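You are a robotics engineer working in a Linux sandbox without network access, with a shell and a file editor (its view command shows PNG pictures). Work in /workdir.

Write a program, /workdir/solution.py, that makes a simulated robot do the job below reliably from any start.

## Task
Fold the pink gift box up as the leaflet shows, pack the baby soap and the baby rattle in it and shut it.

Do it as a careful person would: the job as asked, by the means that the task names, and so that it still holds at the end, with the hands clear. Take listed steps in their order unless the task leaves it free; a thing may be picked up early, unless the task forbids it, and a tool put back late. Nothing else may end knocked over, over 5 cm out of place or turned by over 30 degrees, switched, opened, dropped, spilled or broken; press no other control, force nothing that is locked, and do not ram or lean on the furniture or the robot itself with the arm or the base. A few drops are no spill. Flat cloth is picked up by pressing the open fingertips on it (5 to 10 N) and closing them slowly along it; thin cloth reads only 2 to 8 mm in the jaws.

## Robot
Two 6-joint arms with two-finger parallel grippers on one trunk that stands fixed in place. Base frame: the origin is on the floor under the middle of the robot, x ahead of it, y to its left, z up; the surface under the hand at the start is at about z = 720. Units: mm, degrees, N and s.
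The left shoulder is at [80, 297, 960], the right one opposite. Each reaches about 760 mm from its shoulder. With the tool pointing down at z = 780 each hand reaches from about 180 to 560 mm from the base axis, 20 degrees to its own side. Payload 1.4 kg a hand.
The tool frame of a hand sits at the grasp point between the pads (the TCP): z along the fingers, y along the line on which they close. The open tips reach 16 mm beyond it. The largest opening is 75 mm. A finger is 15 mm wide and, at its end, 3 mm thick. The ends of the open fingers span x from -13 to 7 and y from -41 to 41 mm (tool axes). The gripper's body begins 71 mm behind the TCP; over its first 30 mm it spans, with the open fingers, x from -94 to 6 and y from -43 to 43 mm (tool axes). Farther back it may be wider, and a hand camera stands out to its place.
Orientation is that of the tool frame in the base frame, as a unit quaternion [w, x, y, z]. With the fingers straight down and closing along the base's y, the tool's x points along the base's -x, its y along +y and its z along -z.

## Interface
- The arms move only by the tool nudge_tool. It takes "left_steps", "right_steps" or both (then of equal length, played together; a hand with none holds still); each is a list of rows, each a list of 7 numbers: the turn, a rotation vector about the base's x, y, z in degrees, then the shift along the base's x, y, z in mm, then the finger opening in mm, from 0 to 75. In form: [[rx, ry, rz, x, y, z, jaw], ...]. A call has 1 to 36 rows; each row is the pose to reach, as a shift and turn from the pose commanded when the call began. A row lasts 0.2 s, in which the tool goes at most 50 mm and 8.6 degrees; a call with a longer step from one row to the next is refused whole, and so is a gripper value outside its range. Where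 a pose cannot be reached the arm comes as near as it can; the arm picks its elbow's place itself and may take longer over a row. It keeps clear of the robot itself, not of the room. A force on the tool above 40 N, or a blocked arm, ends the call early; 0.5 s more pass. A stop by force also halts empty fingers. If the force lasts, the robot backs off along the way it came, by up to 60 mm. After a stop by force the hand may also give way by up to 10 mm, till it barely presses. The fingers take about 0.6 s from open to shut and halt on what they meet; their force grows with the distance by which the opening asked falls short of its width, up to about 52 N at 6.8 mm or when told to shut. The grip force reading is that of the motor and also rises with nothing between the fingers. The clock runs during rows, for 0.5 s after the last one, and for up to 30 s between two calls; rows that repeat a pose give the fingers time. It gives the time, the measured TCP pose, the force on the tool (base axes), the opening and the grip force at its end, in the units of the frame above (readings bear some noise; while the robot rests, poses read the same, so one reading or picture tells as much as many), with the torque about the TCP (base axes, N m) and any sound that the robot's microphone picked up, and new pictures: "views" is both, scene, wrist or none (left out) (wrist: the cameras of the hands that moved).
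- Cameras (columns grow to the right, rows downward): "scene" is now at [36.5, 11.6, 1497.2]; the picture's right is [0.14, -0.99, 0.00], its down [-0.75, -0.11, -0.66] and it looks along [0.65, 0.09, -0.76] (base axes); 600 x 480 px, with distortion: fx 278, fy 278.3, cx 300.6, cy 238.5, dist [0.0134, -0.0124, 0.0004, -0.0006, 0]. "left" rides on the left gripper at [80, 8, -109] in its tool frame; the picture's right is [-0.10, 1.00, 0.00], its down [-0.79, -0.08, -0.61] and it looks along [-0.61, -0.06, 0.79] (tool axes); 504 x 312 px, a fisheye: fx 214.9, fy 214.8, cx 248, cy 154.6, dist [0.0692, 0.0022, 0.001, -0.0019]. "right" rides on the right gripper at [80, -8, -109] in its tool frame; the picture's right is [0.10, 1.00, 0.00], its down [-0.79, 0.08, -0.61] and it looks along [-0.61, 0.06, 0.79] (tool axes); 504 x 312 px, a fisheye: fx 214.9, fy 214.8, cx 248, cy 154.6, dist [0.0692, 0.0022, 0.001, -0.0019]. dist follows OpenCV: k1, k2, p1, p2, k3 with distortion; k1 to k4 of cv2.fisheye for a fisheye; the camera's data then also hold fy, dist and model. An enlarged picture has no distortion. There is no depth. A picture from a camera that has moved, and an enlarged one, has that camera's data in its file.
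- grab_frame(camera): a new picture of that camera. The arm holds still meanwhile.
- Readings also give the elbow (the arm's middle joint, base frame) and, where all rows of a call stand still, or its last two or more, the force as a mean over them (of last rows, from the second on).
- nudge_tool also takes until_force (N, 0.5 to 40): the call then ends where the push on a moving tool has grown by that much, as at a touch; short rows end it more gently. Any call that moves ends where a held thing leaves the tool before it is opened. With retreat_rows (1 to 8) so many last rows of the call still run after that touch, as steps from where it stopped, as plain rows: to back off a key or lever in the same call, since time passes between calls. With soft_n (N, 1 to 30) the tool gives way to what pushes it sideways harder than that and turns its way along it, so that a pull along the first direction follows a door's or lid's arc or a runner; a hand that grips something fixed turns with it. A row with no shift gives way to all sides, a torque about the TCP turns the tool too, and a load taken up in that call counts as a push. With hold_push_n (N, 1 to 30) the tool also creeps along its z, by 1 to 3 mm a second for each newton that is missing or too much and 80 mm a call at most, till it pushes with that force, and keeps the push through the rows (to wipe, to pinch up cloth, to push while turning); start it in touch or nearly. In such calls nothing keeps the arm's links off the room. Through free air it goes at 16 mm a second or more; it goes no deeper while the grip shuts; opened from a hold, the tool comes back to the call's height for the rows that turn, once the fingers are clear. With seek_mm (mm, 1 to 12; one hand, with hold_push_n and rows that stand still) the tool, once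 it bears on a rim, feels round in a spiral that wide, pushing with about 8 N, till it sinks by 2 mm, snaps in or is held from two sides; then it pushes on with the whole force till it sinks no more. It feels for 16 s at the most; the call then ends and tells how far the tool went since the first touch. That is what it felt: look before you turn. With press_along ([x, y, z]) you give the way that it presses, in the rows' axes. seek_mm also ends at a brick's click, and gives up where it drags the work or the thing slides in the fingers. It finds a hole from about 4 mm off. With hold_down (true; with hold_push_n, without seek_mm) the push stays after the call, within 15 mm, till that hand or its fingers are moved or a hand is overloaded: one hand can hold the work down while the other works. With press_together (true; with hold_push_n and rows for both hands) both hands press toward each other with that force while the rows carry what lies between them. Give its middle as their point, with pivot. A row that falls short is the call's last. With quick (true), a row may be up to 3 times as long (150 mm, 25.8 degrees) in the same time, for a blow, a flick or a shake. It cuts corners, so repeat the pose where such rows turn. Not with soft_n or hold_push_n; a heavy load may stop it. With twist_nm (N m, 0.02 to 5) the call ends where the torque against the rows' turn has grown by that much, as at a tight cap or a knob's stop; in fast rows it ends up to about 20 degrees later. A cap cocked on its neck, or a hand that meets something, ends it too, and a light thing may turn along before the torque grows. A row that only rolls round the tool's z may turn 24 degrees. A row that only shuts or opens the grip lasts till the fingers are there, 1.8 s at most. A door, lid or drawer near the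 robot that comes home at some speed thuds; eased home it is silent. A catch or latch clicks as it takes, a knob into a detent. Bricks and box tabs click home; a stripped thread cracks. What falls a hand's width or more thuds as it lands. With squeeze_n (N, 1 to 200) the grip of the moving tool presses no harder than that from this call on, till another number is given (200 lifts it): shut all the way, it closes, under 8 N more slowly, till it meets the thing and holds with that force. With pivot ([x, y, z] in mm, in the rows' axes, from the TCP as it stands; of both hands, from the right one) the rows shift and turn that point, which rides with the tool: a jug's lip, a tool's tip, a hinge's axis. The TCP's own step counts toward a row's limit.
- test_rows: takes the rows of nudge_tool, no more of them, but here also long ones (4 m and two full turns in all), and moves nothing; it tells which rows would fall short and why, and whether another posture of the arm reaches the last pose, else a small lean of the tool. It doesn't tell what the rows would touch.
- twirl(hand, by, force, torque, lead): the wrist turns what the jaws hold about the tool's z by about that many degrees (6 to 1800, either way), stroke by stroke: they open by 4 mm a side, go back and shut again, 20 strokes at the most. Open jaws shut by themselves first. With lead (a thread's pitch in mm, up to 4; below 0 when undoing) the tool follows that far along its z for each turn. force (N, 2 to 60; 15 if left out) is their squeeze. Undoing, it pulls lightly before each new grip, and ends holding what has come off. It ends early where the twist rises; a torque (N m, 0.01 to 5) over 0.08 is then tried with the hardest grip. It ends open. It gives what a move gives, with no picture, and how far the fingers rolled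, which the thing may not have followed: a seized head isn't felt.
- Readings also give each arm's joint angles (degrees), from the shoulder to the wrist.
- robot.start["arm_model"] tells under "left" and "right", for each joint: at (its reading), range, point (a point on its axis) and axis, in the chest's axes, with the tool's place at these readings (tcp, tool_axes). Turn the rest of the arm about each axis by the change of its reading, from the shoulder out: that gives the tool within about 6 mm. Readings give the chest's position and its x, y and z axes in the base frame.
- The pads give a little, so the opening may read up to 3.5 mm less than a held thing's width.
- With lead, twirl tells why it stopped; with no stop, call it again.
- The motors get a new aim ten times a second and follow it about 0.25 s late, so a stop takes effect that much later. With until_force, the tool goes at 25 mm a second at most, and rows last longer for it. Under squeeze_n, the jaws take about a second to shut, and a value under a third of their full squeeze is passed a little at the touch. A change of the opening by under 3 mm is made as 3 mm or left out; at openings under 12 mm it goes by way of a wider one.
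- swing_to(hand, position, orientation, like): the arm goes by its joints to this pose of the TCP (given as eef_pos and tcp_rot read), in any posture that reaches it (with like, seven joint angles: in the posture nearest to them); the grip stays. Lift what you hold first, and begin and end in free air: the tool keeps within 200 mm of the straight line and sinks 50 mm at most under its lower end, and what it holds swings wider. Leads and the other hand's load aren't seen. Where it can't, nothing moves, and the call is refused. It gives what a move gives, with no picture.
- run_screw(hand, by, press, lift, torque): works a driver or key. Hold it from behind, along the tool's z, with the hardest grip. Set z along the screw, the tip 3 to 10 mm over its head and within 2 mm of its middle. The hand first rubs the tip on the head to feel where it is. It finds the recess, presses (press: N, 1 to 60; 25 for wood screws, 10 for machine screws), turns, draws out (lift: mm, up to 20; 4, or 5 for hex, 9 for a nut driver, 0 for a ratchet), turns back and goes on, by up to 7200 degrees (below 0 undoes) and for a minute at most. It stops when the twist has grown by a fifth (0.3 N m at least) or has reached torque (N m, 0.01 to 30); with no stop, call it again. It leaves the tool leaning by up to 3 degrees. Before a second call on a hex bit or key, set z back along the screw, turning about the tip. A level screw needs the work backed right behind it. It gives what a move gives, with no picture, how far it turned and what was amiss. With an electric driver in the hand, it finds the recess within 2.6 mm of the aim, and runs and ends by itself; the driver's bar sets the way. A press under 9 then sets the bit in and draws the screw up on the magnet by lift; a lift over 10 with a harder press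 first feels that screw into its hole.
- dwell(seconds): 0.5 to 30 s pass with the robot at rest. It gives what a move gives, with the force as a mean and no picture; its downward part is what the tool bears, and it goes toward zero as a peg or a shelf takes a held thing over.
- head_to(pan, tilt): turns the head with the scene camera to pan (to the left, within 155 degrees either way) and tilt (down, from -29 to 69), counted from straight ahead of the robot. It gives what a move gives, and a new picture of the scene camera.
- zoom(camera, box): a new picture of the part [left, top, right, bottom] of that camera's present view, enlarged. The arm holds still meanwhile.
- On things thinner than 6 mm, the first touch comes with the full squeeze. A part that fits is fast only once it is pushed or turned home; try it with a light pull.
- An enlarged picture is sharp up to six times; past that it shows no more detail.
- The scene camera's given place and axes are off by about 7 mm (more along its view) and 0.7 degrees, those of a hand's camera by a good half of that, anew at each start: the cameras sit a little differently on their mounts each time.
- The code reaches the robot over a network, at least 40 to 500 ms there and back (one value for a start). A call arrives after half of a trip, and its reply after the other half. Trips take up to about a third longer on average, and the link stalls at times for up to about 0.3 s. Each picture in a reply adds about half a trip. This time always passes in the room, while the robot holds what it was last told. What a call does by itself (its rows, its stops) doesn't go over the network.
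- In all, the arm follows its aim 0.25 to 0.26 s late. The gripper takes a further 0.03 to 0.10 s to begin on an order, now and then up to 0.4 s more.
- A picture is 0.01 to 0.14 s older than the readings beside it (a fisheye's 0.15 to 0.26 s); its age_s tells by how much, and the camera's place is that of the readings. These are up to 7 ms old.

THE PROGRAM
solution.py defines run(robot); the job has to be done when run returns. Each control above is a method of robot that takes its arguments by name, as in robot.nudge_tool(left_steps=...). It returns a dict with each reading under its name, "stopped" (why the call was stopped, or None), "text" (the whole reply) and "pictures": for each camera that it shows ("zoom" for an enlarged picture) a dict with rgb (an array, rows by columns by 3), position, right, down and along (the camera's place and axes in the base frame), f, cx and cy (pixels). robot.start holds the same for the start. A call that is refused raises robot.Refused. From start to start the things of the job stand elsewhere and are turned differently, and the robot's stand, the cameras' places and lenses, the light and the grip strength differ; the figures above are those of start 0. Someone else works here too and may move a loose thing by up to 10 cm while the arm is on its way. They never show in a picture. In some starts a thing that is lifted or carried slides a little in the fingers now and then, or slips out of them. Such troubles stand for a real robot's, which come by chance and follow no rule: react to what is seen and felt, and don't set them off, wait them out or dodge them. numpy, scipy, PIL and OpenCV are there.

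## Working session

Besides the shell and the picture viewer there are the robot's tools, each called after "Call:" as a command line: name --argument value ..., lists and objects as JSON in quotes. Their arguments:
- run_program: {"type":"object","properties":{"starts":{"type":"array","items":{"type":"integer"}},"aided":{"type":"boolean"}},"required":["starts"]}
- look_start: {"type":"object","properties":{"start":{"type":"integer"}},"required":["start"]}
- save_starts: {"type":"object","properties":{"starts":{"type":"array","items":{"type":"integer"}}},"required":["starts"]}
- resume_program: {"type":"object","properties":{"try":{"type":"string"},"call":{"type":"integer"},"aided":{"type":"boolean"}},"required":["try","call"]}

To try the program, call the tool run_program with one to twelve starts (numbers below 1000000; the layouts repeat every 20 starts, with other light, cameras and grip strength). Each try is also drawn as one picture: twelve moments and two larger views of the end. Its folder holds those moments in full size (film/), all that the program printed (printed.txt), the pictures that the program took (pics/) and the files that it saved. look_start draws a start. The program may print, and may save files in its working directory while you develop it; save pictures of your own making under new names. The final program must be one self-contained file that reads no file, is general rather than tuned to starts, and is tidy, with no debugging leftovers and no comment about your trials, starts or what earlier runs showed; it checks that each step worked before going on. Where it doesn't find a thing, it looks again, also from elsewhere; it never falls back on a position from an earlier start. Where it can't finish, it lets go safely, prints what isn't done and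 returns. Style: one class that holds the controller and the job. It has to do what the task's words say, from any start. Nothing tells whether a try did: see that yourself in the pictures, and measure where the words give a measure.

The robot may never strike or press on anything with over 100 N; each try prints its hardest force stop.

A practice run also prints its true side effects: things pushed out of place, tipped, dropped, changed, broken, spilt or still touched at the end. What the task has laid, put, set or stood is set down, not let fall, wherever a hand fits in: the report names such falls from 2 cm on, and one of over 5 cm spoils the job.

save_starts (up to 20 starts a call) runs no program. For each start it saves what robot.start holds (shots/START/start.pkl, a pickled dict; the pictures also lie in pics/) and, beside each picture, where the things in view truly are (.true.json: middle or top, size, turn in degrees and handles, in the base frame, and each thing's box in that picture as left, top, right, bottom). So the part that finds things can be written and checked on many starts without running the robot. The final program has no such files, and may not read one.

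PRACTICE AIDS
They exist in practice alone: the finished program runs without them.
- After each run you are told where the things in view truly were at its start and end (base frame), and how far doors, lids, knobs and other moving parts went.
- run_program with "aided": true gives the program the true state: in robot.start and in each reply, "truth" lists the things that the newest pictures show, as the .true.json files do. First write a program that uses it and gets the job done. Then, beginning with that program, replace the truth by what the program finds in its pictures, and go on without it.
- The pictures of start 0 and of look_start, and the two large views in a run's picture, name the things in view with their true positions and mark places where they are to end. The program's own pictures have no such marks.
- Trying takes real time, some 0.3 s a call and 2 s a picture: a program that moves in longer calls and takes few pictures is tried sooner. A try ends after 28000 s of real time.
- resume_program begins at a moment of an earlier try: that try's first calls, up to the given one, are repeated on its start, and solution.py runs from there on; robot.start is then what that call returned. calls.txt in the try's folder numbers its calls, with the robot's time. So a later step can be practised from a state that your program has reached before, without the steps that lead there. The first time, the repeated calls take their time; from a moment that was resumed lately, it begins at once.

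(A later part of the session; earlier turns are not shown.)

View /workdir/pics/e70a.png

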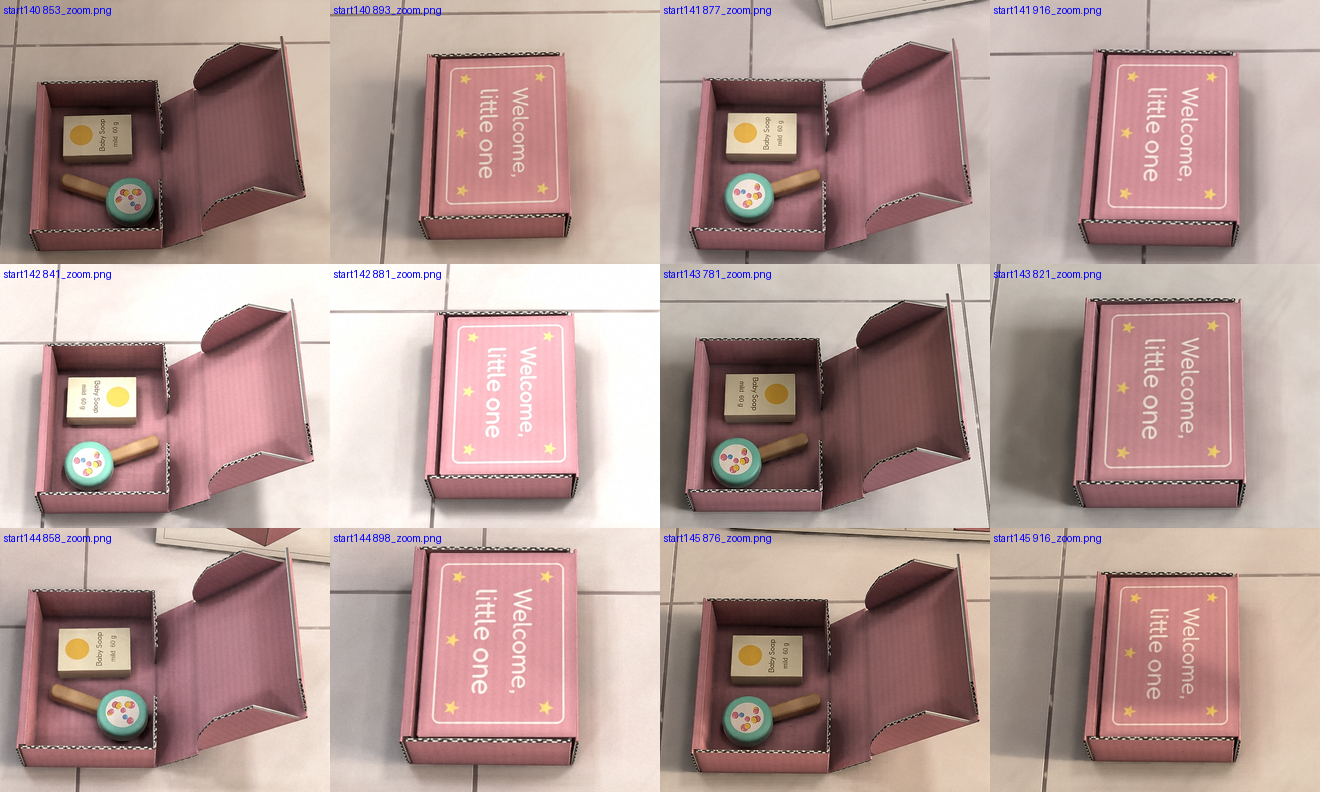

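View /workdir/pics/e70b.png

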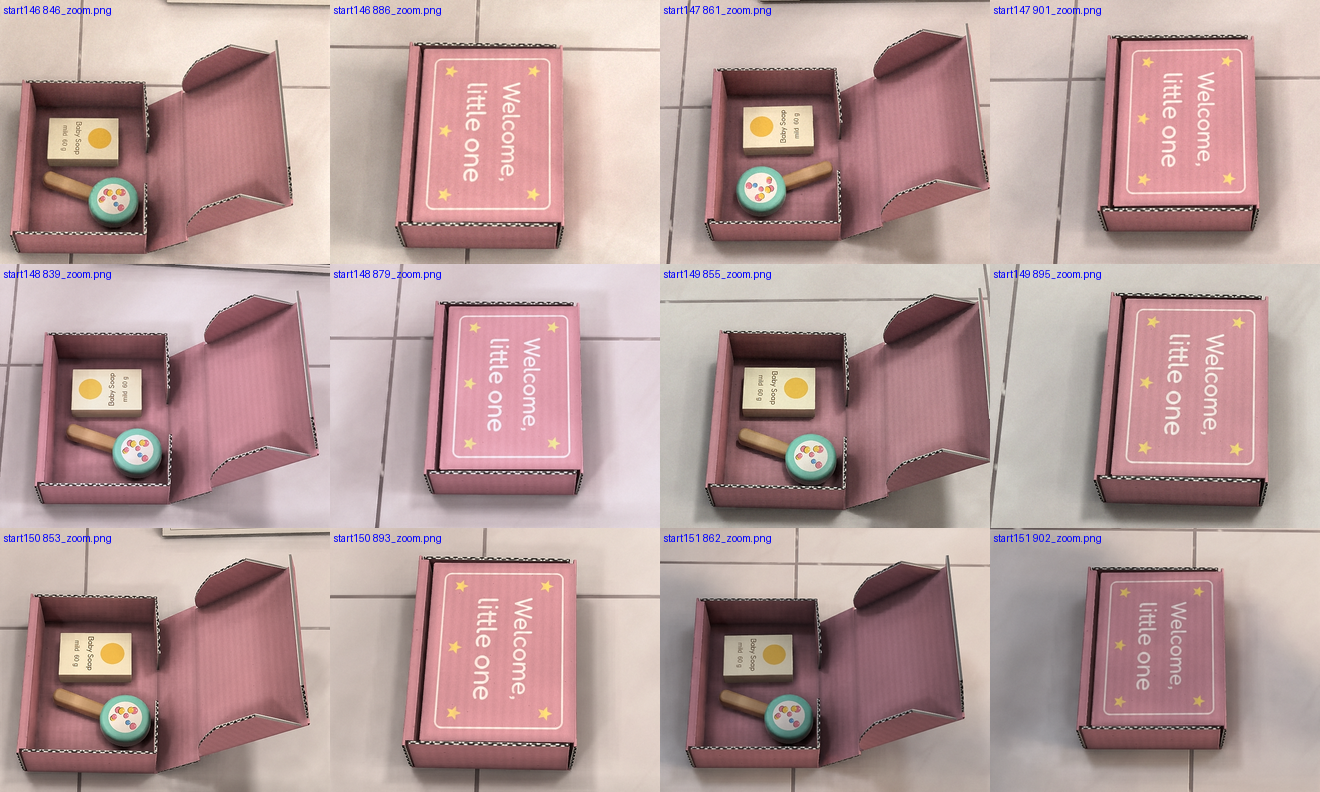

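```bash
cd /workdir && cat src/30_fold.py
```

```text
    # Holding and moving the box

    def hover(self, hand, pose):
        """Swing to a pose of the box frame, and make sure from there that the box still lies as it did."""
        self.swing(hand, self.placed(pose))
        place = self.place
        self.look(hand)
        if abs(self.place - place).max() > 15:
            raise RuntimeError('the box has been moved')

    def rise(self, hand, height=100):
        """Take the load off the hand and lift it to at least this height."""
        unloaded = vary(hand.way, force=ZERO)
        self.go(hand, [unloaded, vary(unloaded, UP * max(0, TABLE + height - unloaded.p[2]))], speed=15)

    def hold(self, hand, pose):
        """Press the card to the table."""
        unloaded = vary(pose, force=ZERO)
        self.hover(hand, backed(unloaded, 85))
        self.work(hand, [vary(unloaded, UP * 10)], speed=15)
        self.work(hand, [unloaded, pose], speed=3)

    def drag_grips(self, goal):
        """Ways to press on the blank, best first, each with the change of place that it is good for.

        To turn the blank takes both hands, far apart.
        """
        change = wrap(goal - self.place)
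        if norm(change[:2]) < 30:
            fronts = [pressing((0, -150), 17), pressing((0, -95), 17), pressing((0, -95), 17, LEANING)]
            inside = [pressing((0, -10), 17, LEANING), pressing((0, 0), 17)]
            for front, back in product(fronts + inside if self.angles['front'] < 5 else inside,
                                       ((0, 230), (-55, 195), (55, 195), (-55, 150), (0, 135))):
                yield ([(self.left, front), (self.right, pressing(back, 17))],
                       np.r_[change[:2], np.clip(change[2], -20, 20)])
        for x, y, hand in product((0, -35, 35), (40, 0, 90, -50, 150), self.hands):
            yield [(hand, pressing((x, y), 19))], np.r_[capped(change[:2], 110), 0]

    def drag_blank(self, goal):
        """Press on the flat box and slide it toward the goal."""
        for grips, change in self.drag_grips(goal):
            if all(self.can_reach(hand, [self.placed(stop, place) for stop in (pose, backed(pose, 85))],
                                  raised_card(panel_frames(place, self.angles)))
                   for hand, pose in grips for place in (self.place, self.place + change)):
                break
        else:
            return
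        for hand, pose in grips:
            self.hold(hand, pose)
        pulls = {hand.name: capped(self.placed(pose, self.place + change).p - hand.way.p, 10) / 2
                 for hand, pose in grips}
        for share in (0.25, 0.5, 0.75, 1, 1, 1, 1):
            poses = [(hand, self.placed(pose, self.place + share * change)) for hand, pose in grips]
            self.play(*[(hand, self.line(hand, [vary(pose, force=pose.force + pulls[hand.name])] * 2))
                        for hand, pose in poses])
            pulls = {hand.name: capped(pulls[hand.name] + self.shortfall(hand) * [1, 1, 0] / 7, 13)
                     for hand, _ in grips}
        self.play(*[(hand, self.line(hand, [vary(pose, force=ZERO)])) for hand, pose in poses])
        self.place = self.place + change
        for hand, _ in grips:
            self.rise(hand)
            self.park(hand)
        self.look(slack=8)

    def carry_tray(self, goal):
        """Take the box by its finished front wall and slide it to the goal."""
        self.clamp_front(0)
        self.place = goal
        self.work(self.left, [astride_front(23, 10, squeeze=9)] * 2, speed=4, turning=2)
        self.unclamp()
        self.park(self.left)
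        self.look(slack=8)

    # Folding a panel with one hand

    def land(self, hand, name):
        """Set the open fingers down astride the crease and the panel; gives the inner one's inset."""
        inset = min(64, SPAN - 4 - width_to_edge(name, 0, 0, self.angles[name]))
        self.work(hand, [straddle(name, inset, -2.2, SPAN, lift=10)], speed=20)
        self.work(hand, [straddle(name, inset, -2.2, SPAN), straddle(name, inset, -2.2, SPAN, pin=21, press=6)], 3.4)
        return inset

    def pinch_up(self, hand, name):
        """Pinch a nearly flat panel's edge and roll the hand to lift it."""
        start, length, top = self.angles[name], FOLDS[name][2], 36
        edge = width_to_edge(name, 0, 0, start)
        inset = self.land(hand, name)
        self.work(hand, [straddle(name, inset, -2.2, inset + edge, squeeze=squeeze, pin=21, press=6)
                         for squeeze in (4, 9, 9)], squeeze_n=13 if start < 6 else 10)
        inset, poses = self.opening(hand) + TIP_GAP - edge, []
        for roll in np.linspace(-2.2, top, 11)[1:]:
            slope = np.degrees(np.arcsin(min(0.707, sind(start + 2) + inset * sind(roll) / length)))
            poses.append(straddle(name, inset, roll, width_to_edge(name, inset, roll, roll + slope),
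                                  squeeze=8, pin=27 - 4 * roll / top))
        self.work(hand, poses)
        self.work(hand, [straddle(name, inset, top, self.opening(hand) + TIP_GAP, pin=22),
                         straddle(name, inset, top - 8, SPAN, pin=19), straddle(name, inset, 8, SPAN, pin=17),
                         straddle(name, inset, 8, SPAN), straddle(name, inset, 8, SPAN, lift=8)], 8, 6)

    def sweep_over(self, hand, name, bend, seconds, most_press):
        """Push a raised panel over to `bend` and hold it; tells whether the fingers' span allowed that."""
        start, top = self.angles[name], 38
        inset = self.land(hand, name)
        in_full = inset > FOLDS[name][2] + 2 or bend < 127
        if not in_full:
            bend, seconds = min(bend, 145 if inset > 44 else 126), 0
        poses = []
        for k in np.linspace(0, 1, 9):
            roll = top * max(0, (k - 0.25) / 0.75)
            angle = start + (min(bend, 90 + top) - start) * k
            poses.append(straddle(name, inset, roll, width_to_edge(name, inset, roll, angle), pin=22, press=4 * k))
        lever, over = inset * sind(top) + 1, []
        for angle in np.linspace(134, bend, 2 + int((bend - 136) / 6)) if bend > 134 else []:
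            press = min(most_press, 8 + (angle - 134) * 0.67)
            x, z = lever * heading(angle) + CARD / 2 * heading(angle - 90) + [inset, -2.5]
            pose = straddle(name, inset, np.degrees(np.arctan2(z, x)), np.hypot(x, z), pin=27 - press, press=press)
            over.append(vary(pose, force=pose.force - 0.1 * press * np.r_[FOLDS[name][1], 0]))
        self.work(hand, poses + over + (poses + over)[-1:], squeeze_n=25)
        if seconds:
            self.wait(seconds)
        self.work(hand, over[-2::-1][::2] + poses[:1:-2] + [straddle(name, inset, 0, SPAN, pin=19),
                  straddle(name, inset, 0, SPAN), straddle(name, inset, 0, SPAN, lift=8)], 10, 6)
        return in_full

    def fold_up(self, hand, name, goal, bend, seconds=0, most_press=0):
        """Fold a panel, stage by stage, till it stays at the goal's angle or more."""
        ears = [other for other, panel in PANELS.items() if panel.parent == name]
        for stage in range(11):
            if stage == 0 or hand.adrift:
                self.rise(hand)
                self.hover(hand, straddle(name, 20, -2.2, SPAN, lift=80))
            start = self.angles[name]
            if start >= goal:
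                self.rise(hand)
                return
            self.unsure = {name: (start - 14, min(start + 70, 110)), **{ear: (-50, 5) for ear in ears if start > 55}}
            if start < 32:
                self.pinch_up(hand, name)
            elif self.sweep_over(hand, name, bend, seconds, most_press):
                bend, most_press = bend + 3, most_press + 2
            self.look(hand)
        raise RuntimeError(f'the {name} does not stay up')

    # Folding the ears

    def at_ear(self, name, angle, lever, jaw, facing, skew=0):
        """The fingers either side of where an ear would be at this angle, `lever` from its crease."""
        sx, sy = np.sign(PANELS[name].outline[0])
        lean, yaw = cosd(self.angles[PANELS[name].parent]), np.clip(angle, skew, 163)
        R = tool_axes(np.cross(-UP, facing * np.array([-sx * sind(yaw), sy * cosd(yaw), 0])))
        tips = [sx * (86.5 + 42 * lean - lever * sind(angle)), sy * (63.4 + lever * cosd(angle)),
                34 + lever * sind(angle) * lean]
        return way(tips - R @ TIP, R, jaw)

    def reach_down(self, hand, name, pose):
        """Bring the fingers down round an ear; tells whether they have got there."""
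        self.hover(hand, vary(pose, UP * 55))
        self.unsure = {PANELS[name].parent: (78, 98), name: (-50, 115)}
        self.work(hand, [vary(pose, UP * 55), pose], speed=12)
        return self.shortfall(hand)[2] > -8

    def fork_ear(self, hand, name):
        """Take an ear loosely between the fingers and swing it far past square.

        The wrist cannot turn that far with a near ear that leans outward, which takes two goes.
        """
        start = self.angles[name]
        if 'left' in name:
            facing, lever, skew, bend, back = 1, 45, 0, 163, 96
        elif start < -8:
            facing, lever, skew, bend, back = 1, 45, 0, 58, 30
        else:
            facing, lever, skew, bend, back = -1, 36, 32, 163, 96

        def fork(angle, jaw):
            return self.at_ear(name, angle, lever, jaw, facing, skew)

        if self.reach_down(hand, name, fork(start, 44)):
            start = max(start, skew)
            self.work(hand, [fork(start, 6)] * 2)
            self.work(hand, [fork(angle, 6) for angle in np.r_[np.linspace(start, bend, 10), bend, bend,
                                                               np.linspace(bend, back, 6)]], 12, 7.5)
            self.work(hand, [fork(back - 12, 26)], turning=7.5)

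    def pinch_ear(self, hand, name, bend):
        """Take the corner between an ear and its side in the fingers and squeeze it together."""
        def pinch(angle, reach):
            half = 90 - angle / 2
            jaw = min(OPEN, 2 * reach * sind(half) + CARD / cosd(half) - TIP_GAP)
            return self.at_ear(name, 180 - half, reach * cosd(half) - 6, jaw, 1 if 'left' in name else -1)

        start = self.angles[name]
        if self.reach_down(hand, name, vary(pinch(start, 26), jaw=OPEN)):
            poses = [pinch(*stage) for stage in np.linspace((start, 30), (bend, 42), 10)]
            self.work(hand, poses + poses[-1:], squeeze_n=25)
            self.work(hand, poses[-2:0:-2] + [vary(pinch(85, 26), jaw=OPEN)], 10, 6)

    def fold_ear(self, hand, name):
        """Swing an ear in, then pinch its crease till it stays square; swinging alone leaves it short of that."""
        bend = 161
        for _ in range(7):
            if self.angles[name] > 85.5:
                return
            most = 82 if self.angles[name] < 62 else 115
            if self.angles[name] < 62:
                self.fork_ear(hand, name)
            else:
                self.pinch_ear(hand, name, bend)
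                bend = min(bend + 4, 172)
            self.rise(hand, 105)
            self.look(hand)
            self.angles[name] = min(self.angles[name], most)
        raise RuntimeError(f'the {name} does not stay in')

    # Folding the front wall

    def push_over(self):
        """Wedge a finger under the inner wall, stand it up with the front wall and tip it over the ears."""
        hand, top, inner = self.left, self.angles['top'], self.angles['inner']

        def push(front, top, inner, overlap, force):
            edge, along, normal = along_panels((front, 53.2), (top, 6.7), (inner, 51.1))
            if front + top + inner < 45:
                along, normal = heading(135), heading(45)
            return profile(np.maximum(edge - overlap * along - 2 * normal, [-np.inf, 5]), 45, 46.2, force * normal)

        edge = along_panels((self.angles['front'], 53.2), (top, 6.7), (inner, 51.1))[0][0]
        self.hover(hand, profile((edge - 25, 70), 45, 46.2))
        self.unsure = ROLLED
        self.work(hand, [profile((edge - 15, 7), 45, 46.2)], speed=15)
        self.work(hand, [profile((edge - 5, 5), 45, 46.2), push(0, top, inner, 12, 0.5)], speed=4)
        self.work(hand, [push(front, top, inner, overlap, force)
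                         for front, overlap, force in ((8, 14, 2), (16, 17, 2.5), (30, 22, 3))])
        self.work(hand, [push(front, top, inner, 26, 3.3) for front in (45, 60, 75, 90)])
        self.work(hand, [push(90, angle, inner, 26, 9) for angle in np.linspace(top, 90, 7)])
        self.work(hand, [push(90, 90, inner + 15, 26, 9)] * 6)
        self.work(hand, [push(front, angle, inner, 26, force) for front, angle, force
                         in ((90, 70, 5), (90, 45, 2), (70, 45, 1), (45, 45, 0), (30, 45, 0))], speed=10)

    def roll_over(self):
        """Stand the front wall up and draw the inner wall down toward it."""
        hand = self.left

        def fingers(outer, inner, force=(0, 0)):
            y, z = np.subtract(inner, outer)
            pose = profile(outer, np.degrees(np.arctan2(z, y)), np.hypot(y, z), force, at=int(outer[1] > 35))
            return vary(pose, [-38, 0, 0])

        def pushing(outer, force=(0, 0)):
            return fingers(outer, outer + SPAN * heading(45), force)

        self.swing(hand, self.placed(pushing((-140, 60))))
        self.angles.update(front=90, top=82, inner=98)
        self.unsure = ROLLED
        self.work(hand, [pushing((-118, 22)), pushing((-100, 24), (2, 1)), pushing((-92, 29), (3, 2)),
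                         pushing((-80, 36), (5, 2)), pushing((-69, 40), (7, 0))])
        self.work(hand, [fingers((-68.2, 36), (-26, 72), (6.5, 0)), fingers((-68.2, 36), (-27, 57), (4, -3))],
                  squeeze_n=45)
        self.work(hand, [fingers((-68.2, 34), (-30, 43), (3, -5)), fingers((-68.2, 30), (-35, 30), (3, -7))])
        self.work(hand, [fingers((-68.2, 27), (-37, 27), (3, -5))] * 2)

    def squeeze_front(self):
        """Squeeze the two walls together, lower down if the tabs stick on the base; then bear down on them."""
        hand = self.left
        for height in (19, 13, 9):
            self.set_jaw(hand, 22)
            self.work(hand, [vary(profile((-68.2, height), 0, 23.2, (2, 0)), [-38, 0, 0])] * 2, speed=3)
            self.set_jaw(hand, 0, 5)
            self.wait(5)
            if self.opening(hand) < 11:
                break
        self.work(hand, [vary(profile((-68.2, height), 0, 10.2, (0, -22), at=0), [-38, 0, 0], jaw=0)] * 2)

    def press_tabs(self):
        """Prop the inner wall against the ears with the right hand, and pinch its top down with the left."""
        left, right = self.hands

        def prop(inward=0, up=0, lift=0, back=0, jaw=21):
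            pose = profile([0, 5 + lift] - back * heading(-50), 40, 22, end=-1)
            return vary(moved(pose, (50, -42, 0), -10), force=[0, -inward, up], jaw=jaw)

        def cap(inward=0, up=0, lift=0, back=0, jaw=39):
            return vary(profile((-68.2 - back, 19.5 + lift), 65, 40, (inward, up), at=-1), [-15, 0, 0], jaw=jaw)

        free = vary(right.way, force=ZERO)
        self.go(right, [free, backed(free, 110)], speed=12)
        self.work(right, [prop(back=125)], 12, 7)
        self.work(right, [prop(lift=3, back=15)], speed=12)
        self.work(right, [prop(3.5, 0, lift=3)] * 2 + [prop(6, -8), prop(8, -21)], speed=4)
        self.go(left, [vary(left.way, force=ZERO)] * 2)
        self.set_jaw(left, 24, 4)
        self.go(left, [vary(left.way, UP * 50)], speed=10)
        self.work(left, [cap(lift=25, back=25)], 12, 7)
        self.work(left, [cap(lift=8, back=3), cap(3, -4), cap(11, -18)], speed=4)
        strokes = [(right, prop(16, -14)), (left, cap(12, -23)), (left, cap(12, -23, jaw=35.5)),
                   (right, prop(8, -16)), (left, cap(10, -20))]
        for hand, pose in strokes * 3:
            if 'click' not in self.heard:
                self.work(hand, [pose] * 3)
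        self.together([cap(3, -14)] * 2, [prop()] * 2)
        self.work(right, [prop(back=3, jaw=6), prop(back=14, jaw=6)], speed=4)
        self.work(right, [prop(back=125, jaw=6)], speed=12)
        self.work(left, [cap(), cap(), cap(lift=8, back=6, jaw=44), cap(lift=55, back=45, jaw=44)], speed=12)

    # Raising the back wall and the lid

    def lift_lid(self):
        """Take the lid by its flap and lift it, so that a finger fits under it afterwards."""
        hand, flap = self.right, self.angles['flap']

        def grip(back, width, lift=0, force=0):
            lean = max(-18, 90 - back - flap)
            point, _, normal = along_panels((back, 175.9), (90 - back - lean, 22 + lift))
            return profile(point - normal * width / 2, lean, width, force * heading(90 - back), at=0, end=-1)

        start = self.angles['back']
        self.hover(hand, grip(start, 35, 45))
        self.unsure = {'back': (0, 45), 'lid': (0, 20)}
        self.work(hand, [grip(start, 35), grip(start, 2.4), grip(start, 2.4)], speed=12, squeeze_n=25)
        self.work(hand, [grip(back, 2.4, force=0.7 + back / 90) for back in np.r_[np.linspace(start, 50, 6), [50] * 3]],
                  16, 6)
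        self.work(hand, [grip(35, 2.4), grip(20, 2.4), grip(20, 35), grip(20, 35, 45)], 16, 6)
        self.work(hand, [profile((-290, 140), 20, 5.2, end=-1)], speed=20)
        self.look(hand)

    def raise_back(self):
        """Wedge the fingers under the lid and push it up till the back wall meets the ears."""
        hand, start, lid = self.right, self.angles['back'], self.angles['lid']

        def fingers(upper_tip, force):
            return profile(upper_tip - 5.2 * heading(55), 55, 5.2, force, at=0, end=-1)

        def wedge(back, overlap, force, gap=0):
            tip = along_panels((back, 53.1), (lid, 122.8))[0] - overlap * heading(126) - 3 * heading(36) - [gap, 0]
            return fingers(np.maximum(tip, [-np.inf, 8.5]), force * heading(36))

        def push(back, force, bent=0, gap=0):
            point, _, normal = along_panels((back, 53.1), (lid + bent, 85))
            return fingers(point - normal * (3 + gap), force * normal)

        self.swing(hand, self.placed(vary(wedge(start, 16, 0, 45), UP * 50)))
        self.unsure = RAISED
        self.work(hand, [wedge(start, 16, 0, 25), wedge(start, 16, 0)], speed=8)
        self.work(hand, [wedge(start + 6, 20, 1), wedge(start + 14, 26, 1.4), wedge(max(40, start + 20), 33, 1.6),
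                         wedge(max(54, start + 25), 33, 1.8)], speed=8)
        self.work(hand, [push(back, 2.2) for back in (65, 75, 85, 90)] + [push(90, 2.6, bent=8)], speed=10)
        self.wait(5)
        self.work(hand, [push(80, 1.5), push(65, 0.5), push(54, 0), push(44, 0, gap=50)], speed=12)

    def clamp_front(self, force):
        """Grip the front wall and bear down, against the tipping that raising the lid brings."""
        self.hover(self.left, astride_front(85, 36))
        self.work(self.left, [astride_front(22, 36)], speed=15)
        self.work(self.left, [astride_front(22, 10, squeeze=9)] * 2, squeeze_n=40)
        self.work(self.left, [vary(astride_front(22, 10, squeeze=9), force=-UP * force, at=TIP - [0, 45, 0])])

    def unclamp(self):
        unloaded = vary(self.left.way, force=ZERO)
        self.go(self.left, [unloaded, unloaded, vary(unloaded, jaw=36)])
        self.rise(self.left, 110)
```

```bash
cd /workdir && for r in runs/068_* runs/069_*; do echo "== $r"; awk '/click/{f=1} f' $r/trace.txt | egrep -v LOOK | egrep 'top=|click' | sed -E 's/^([0-9]+) [0-9]+ ([a-z_]+):[0-9]+.*(top=[0-9.]+).*/\1:\2:\3/; s/^([0-9]+) [0-9]+ ([a-z_]+):[0-9]+.*click.*/\1:\2:CLICK/' | tr '\n' ' ' | cut -c1-700; echo; done
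```

```text
== runs/068_start100
521:press_tabs:top=89.3 522:press_tabs:top=90.7 676:lift_lid:top=91.3 688:unclamp:top=90.1 

== runs/068_start105
524:press_tabs:top=91.1 525:press_tabs:top=92 671:lift_lid:top=92.5 683:unclamp:top=91.1 

== runs/068_start108
574:press_tabs:top=81 575:press_tabs:top=81.9 576:press_tabs:top=83.8 577:press_tabs:top=84.4 713:lift_lid:top=85.3 725:unclamp:top=84.4 807:set_stop:top=91.8 808:lower_lid:top=93.8 815:lower_lid:top=92.6 

== runs/068_start112
617:press_tabs:top=86 618:press_tabs:top=87 752:unclamp:top=86.1 769:lift_lid:top=86.6 781:unclamp:top=85.5 

== runs/068_start115
556:press_tabs:top=84.9 557:press_tabs:top=86.2 702:clamp_front:top=86.8 709:lift_lid:top=87.5 721:unclamp:top=86.3 

== runs/068_start127
574:press_tabs:top=86.2 575:press_tabs:top=86.8 727:lift_lid:top=87.8 739:unclamp:top=86.6 

== runs/068_start55
602:press_tabs:top=87.1 603:press_tabs:top=88.5 707:clamp_front:top=89.1 710:unclamp:top=88.1 760:lift_lid:top=89.2 772:unclamp:top=88.1 

== runs/069_start100
532:press_tabs:top=90.9 533:press_tabs:top=92.9 669:lift_lid:top=93.7 681:unclamp:top=92.4 

== runs/069_start105
558:press_tabs:top=91.1 559:press_tabs:top=92.3 703:lift_lid:top=93 715:unclamp:top=91.6 

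== runs/069_start108
533:press_tabs:top=80.9 534:press_tabs:top=82 535:press_tabs:top=86.5 536:press_tabs:top=87.1 668:unclamp:top=86.1 685:lift_lid:top=87.1 697:unclamp:top=86.2 807:set_stop:top=93 808:lower_lid:top=93.9 815:lower_lid:top=92.8 

== runs/069_start112
545:press_tabs:top=84.4 546:press_tabs:top=86.5 547:press_tabs:top=87.8 675:clamp_front:top=88.5 678:unclamp:top=87.4 694:lift_lid:top=87.9 695:lift_lid:top=88.5 707:unclamp:top=87.6 
```

```bash
cd /workdir && cat src/45_shut.py; W=200 dev/tr.sh 069_start108 526 540;  W=200 dev/tr.sh 069_start108 803 816; echo; W=200 dev/tr.sh 069_start112 813 826
```

```text
    # Shutting the lid

    @staticmethod
    def on_lid(back, lid, along, press=0.0, drag=0.0, at=-1.0, gap=0.0, heel=0.0):
        """The open right hand with its front fingertip `along` the lid and the other raised by `heel`."""
        point, outward, normal = along_panels((back, 53.1), (lid, along))
        lean = min(55, 180 - back - lid - heel)
        return profile(point - normal * (2 + gap) - SPAN * heading(lean), lean, SPAN,
                       press * normal + drag * outward, at=at, end=-1)

    def set_stop(self):
        """Bear down on the front wall with the upper finger of the left hand, the lower one before the wall."""
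        hand, stop = self.left, profile((-72, 36.5), 62, 24, at=-1)
        self.hover(hand, vary(stop, [0, -35, 50]))
        for _ in range(3):
            self.work(hand, [vary(stop, [0, -20, 7])], speed=15)
            self.work(hand, [vary(stop, UP * 7)] * 2 + [stop, vary(stop, force=[0, 2, -10])], speed=3)
            if self.shortfall(hand)[2] < 8:
                self.work(hand, [vary(stop, force=[0, 4, -22])])
            if self.shortfall(hand)[2] < 8:
                return stop
            self.work(hand, [vary(stop, [0, -20, -10])])
            stop = vary(stop, [0, 3, 0])
        raise RuntimeError('the left hand slips off the front wall')

    def lower_lid(self):
        """With the left hand as a stop at the front wall, push the lid over till its wings are in."""
        left, right, lid = self.left, self.right, self.angles['lid']
        stop = self.set_stop()
        self.unsure = {'flap': (10, 80)}
        self.swing(right, self.placed(self.on_lid(54, lid, 72, gap=45)))
        self.work(right, [self.on_lid(54, lid, 72)], speed=12)
        self.work(left, [vary(stop, force=[0, 7, -22])])
        self.work(right, [self.on_lid(back, max(lid, bent), 72, press, heel=4)
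                          for back, bent, press in ((65, 5, 1), (75, 10, 1.5), (85, 16, 2), (90, 22, 2.4))])
        self.work(right, [self.on_lid(90, angle, 66.5 + angle / 4, 3, 1, heel=4) for angle in (30, 40, 50, 58)])
        _, y, z = self.fingertip(right, -1)
        along = 81 + np.clip(8 - (66.7 - y) * sind(58) - (z - 54.7) * cosd(58), -5, 15)
        self.work(right, [self.on_lid(90, 60, along, 3, 1, heel=heel) for heel in (4, 0)])
        self.work(right, [self.on_lid(90, 60, along, 6, at=0), self.pin_lid(60, 0)])
        self.angles.update(back=90, lid=60)
        self.work(left, [vary(stop, force=[0, 4, -12]), stop, vary(stop, [0, -45, 15]), vary(stop, [0, -50, 62])], 12)

    def pin_lid(self, lid, flap):
        """The right hand pins the box at the lid's hinge, the harder the farther the flap is bent."""
        press = np.interp(flap, [80, 104], [9, 19])
        return self.on_lid(90, lid, 84, press, np.interp(flap, [80, 104], [-2, -1]), 1 - 4.4 / press)

    def check_pin(self):
        """Make sure that the right hand's rear finger is on the lid and that the lid is still half open."""
        rear, front = self.fingertip(self.right, -1), self.fingertip(self.right, 1)
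        if rear[1] > 67 or rear[2] < 51 or front[2] < 85:
            raise RuntimeError('the right hand has slipped on the lid')

    def tuck_flap(self):
        """Bend the flap under with the left hand while the right lowers it past the front wall."""
        left, right, rest, lean = self.left, self.right, self.angles['flap'], 62

        def tuck(lid, flap, gap=0, share=1.0):
            point, _, normal = (v * [-1, 1] for v in along_panels((90, 53.1), (lid, 122.8), (flap, 36)))
            slope, ahead = lid + flap - 90, np.interp(flap, [rest, 80, 95, 104], [5, 14, 10, 0])
            force = share * 0.17 * np.clip(flap - rest, 0, 0.4 * flap + 9) / cosd(ahead) * heading(slope + ahead - 90)
            tip = point - 3 * normal - np.interp(slope - lean, [-8, 8], [0, 5.2]) * heading(lean)
            return profile(tip - gap * heading(lean - 90), lean, 5.2, force, at=0)

        self.unsure = {'flap': (0, 110)}
        self.work(left, [vary(tuck(60, rest, 20), UP * 10), vary(tuck(60, rest), UP * 4)], speed=12)
        for low, high in ((rest, 75), (75, 90), (90, 104)):
            flaps = np.linspace(low, high, 6)[1:]
            self.together([tuck(60, flap) for flap in flaps], [self.pin_lid(60, flap) for flap in flaps], 99, 99)
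            if high < 100:
                self.check_pin()
        for lids in np.split(np.linspace(61.5, 72, 8), 2):
            self.together([tuck(lid, 104.5) for lid in lids], [self.pin_lid(lid, 104) for lid in lids], 99, 99)
        self.together([tuck(72, 100, 3, share) for share in (0.7, 0.4, 0.1)]
                      + [vary(tuck(72, 100, gap, 0), UP * gap * 0.4) for gap in (12, 25, 45)],
                      [self.pin_lid(74, flap) for flap in (98, 90, 80, 80, 80, 80)], 99, 99)
        self.angles.update(lid=74, flap=98)

    def press_lid(self):
        """Press the lid level, and once more after the back wall has settled against the wings."""
        for start in (78, 88):
            self.work(self.right, [self.on_lid(90, start, 84, 6, at=0), self.on_lid(90, 88, 84, 11, at=0)]
                      + [self.on_lid(87.5, 92.5, 84, 11, -2, at=0)] * 3)
            self.work(self.right, [self.on_lid(87.5, 92.5, 84), self.on_lid(87.5, 90, 84, gap=10)])
        self.work(self.right, [self.on_lid(87.5, 90, 84, gap=70)], speed=12)
        self.angles.update(back=88, lid=92, flap=87)

526 888 press_tabs:1231 r [66 26 109][69 41 96] j20 g0 F[-4 -2 -1] [382 45 180] 1 
527 890 press_tabs:1232 r [54 -44 27][57 -28 14] j20 g0 F[3 3 1] [382 45 -180] 1 
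528 894 press_tabs:1233 r [48 -61 18][50 -45 5] j20 g0 F[1 10 24] [382 46 179] back=0 inner=109.7 top=70.5 
529 896 press_tabs:1234 l [-40 -68 16][-39 -58 16] j9 g44 F[-3 3 3] [382 46 179] 
530 898 press_tabs:1235 l [-39 -76 16][-39 -51 16] j24 g0 F[0 -1 0] [382 46 179] inner=109.1 
531 900 press_tabs:1236 l [-38 -79 54][-37 -53 54] j24 g0 F[0 1 -1] [382 46 179] top=71.1 
532 902 press_tabs:1237 l [-14 -96 36][-14 -78 72] j39 g0 F[3 1 2] [382 47 179] 
533 906 press_tabs:1238 l [-12 -67 16][-12 -49 54] j41 g10 F[2 -10 20] [382 47 179] inner=99.5 top=80.9 click, click
534 908 press_tabs:1244 l [-13 -68 15][-13 -49 53] j41 g8 F[3 -5 19] r [47 -61 18][50 -45 4] j20 g0 F[1 5 5] [382 47 179] inner=98.4 top=82 
535 910 press_tabs:1245 r [53 -43 18][54 -38 13] j6 g0 F[-3 -3 -3] [382 47 179] inner=92.7 top=86.5 
536 912 press_tabs:1246 r [61 25 109][62 30 104] j6 g0 F[-2 -2 -1] [382 47 179] inner=92.2 top=87.1 
537 915 press_tabs:1247 l [-17 -114 69][-16 -94 109] j44 g0 F[0 0 -2] [383 45 -180] front=89.5 
539 920 fold_front:1660 r [93 423 202][96 499 202] j75 g0 F[-1 0 -2] [383 45 -180] 
804 LOOK set_stop:1511 [1] err [1.8 -0.5 0.1] lid=5(1) 
805 1383 set_stop:1513 l [5 -94 42][5 -82 64] j24 g0 F[-1 -1 1] [378 38 -179] 
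806 1387 set_stop:1514 l [3 -71 36][2 -60 57] j22 g4 F[3 -1 11] [378 38 -179] 
807 1388 set_stop:1516 l [3 -70 36][2 -59 58] j23 g8 F[3 -4 23] [378 38 -179] front=90.5 inner=86.5 top=93 
808 1391 lower_lid:1528 r [6 178 75][7 224 14] j75 g0 F[0 0 1] [378 38 -179] top=93.9 
809 1393 lower_lid:1529 r [2 139 101][2 183 39] j75 g0 F[-3 1 -3] [378 38 -179] back=54.7 
810 1393 lower_lid:1530 l [3 -70 35][2 -59 57] j23 g10 F[1 -7 24] [378 38 -179] 
811 1398 lower_lid:1531 r [1 43 120][2 87 58] j75 g0 F[3 4 3] [378 38 -179] eBL=90.1 back=90.5 lid=19.5 
812 1400 lower_lid:1533 r [-1 -3 97][-2 63 60] j75 g0 F[5 4 2] [378 38 -179] lid=58.5 
813 1401 lower_lid:1536 r [0 -4 94][0 62 57] j75 g0 F[-5 -1 0] [378 38 -179] lid=60.4 
814 1402 lower_lid:1537 r [0 -4 95][0 62 57] j75 g0 F[1 3 4] [378 38 -179] lid=59.7 
815 1406 lower_lid:1539 l [-1 -122 96][-1 -111 116] j22 g0 F[0 1 -1] [378 38 -179] front=89.5 top=92.8 

814 LOOK set_stop:1511 [1] err [2 0.1 0.2] lid=5(1) 
815 1768 set_stop:1513 l [6 -95 39][5 -83 62] j24 g0 F[0 -1 1] [375 39 -180] 
816 1773 set_stop:1514 l [3 -71 35][3 -60 56] j22 g4 F[3 -3 12] [375 39 -180] front=90.5 
817 1775 set_stop:1516 l [5 -71 35][5 -59 57] j23 g9 F[3 -6 25] [375 39 -180] 
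818 1778 lower_lid:1528 r [5 178 77][6 223 16] j75 g0 F[0 0 1] [375 39 -180] 
819 1780 lower_lid:1529 r [2 139 102][2 183 40] j75 g0 F[-4 1 -3] [375 39 -180] back=55.4 eBL=87.4 
820 1781 lower_lid:1530 l [5 -70 35][4 -59 57] j23 g9 F[3 -8 24] [375 39 -180] 
821 1786 lower_lid:1531 r [1 43 120][2 87 58] j75 g0 F[3 4 2] [375 39 -180] lid=19.8 back=90.5 eBL=90.1 
822 1789 lower_lid:1533 r [-1 -6 101][-2 60 63] j75 g0 F[3 3 1] [375 39 -180] lid=57.7 
823 1790 lower_lid:1536 r [-1 -6 97][-2 60 59] j75 g0 F[-4 -2 1] [375 39 -180] lid=59.4 
824 1791 lower_lid:1537 r [-1 -7 98][-2 59 60] j75 g0 F[2 2 5] [375 39 -180] 
825 1795 lower_lid:1539 l [1 -120 97][1 -109 118] j22 g0 F[1 1 -1] [375 39 -180] front=89.5 
```

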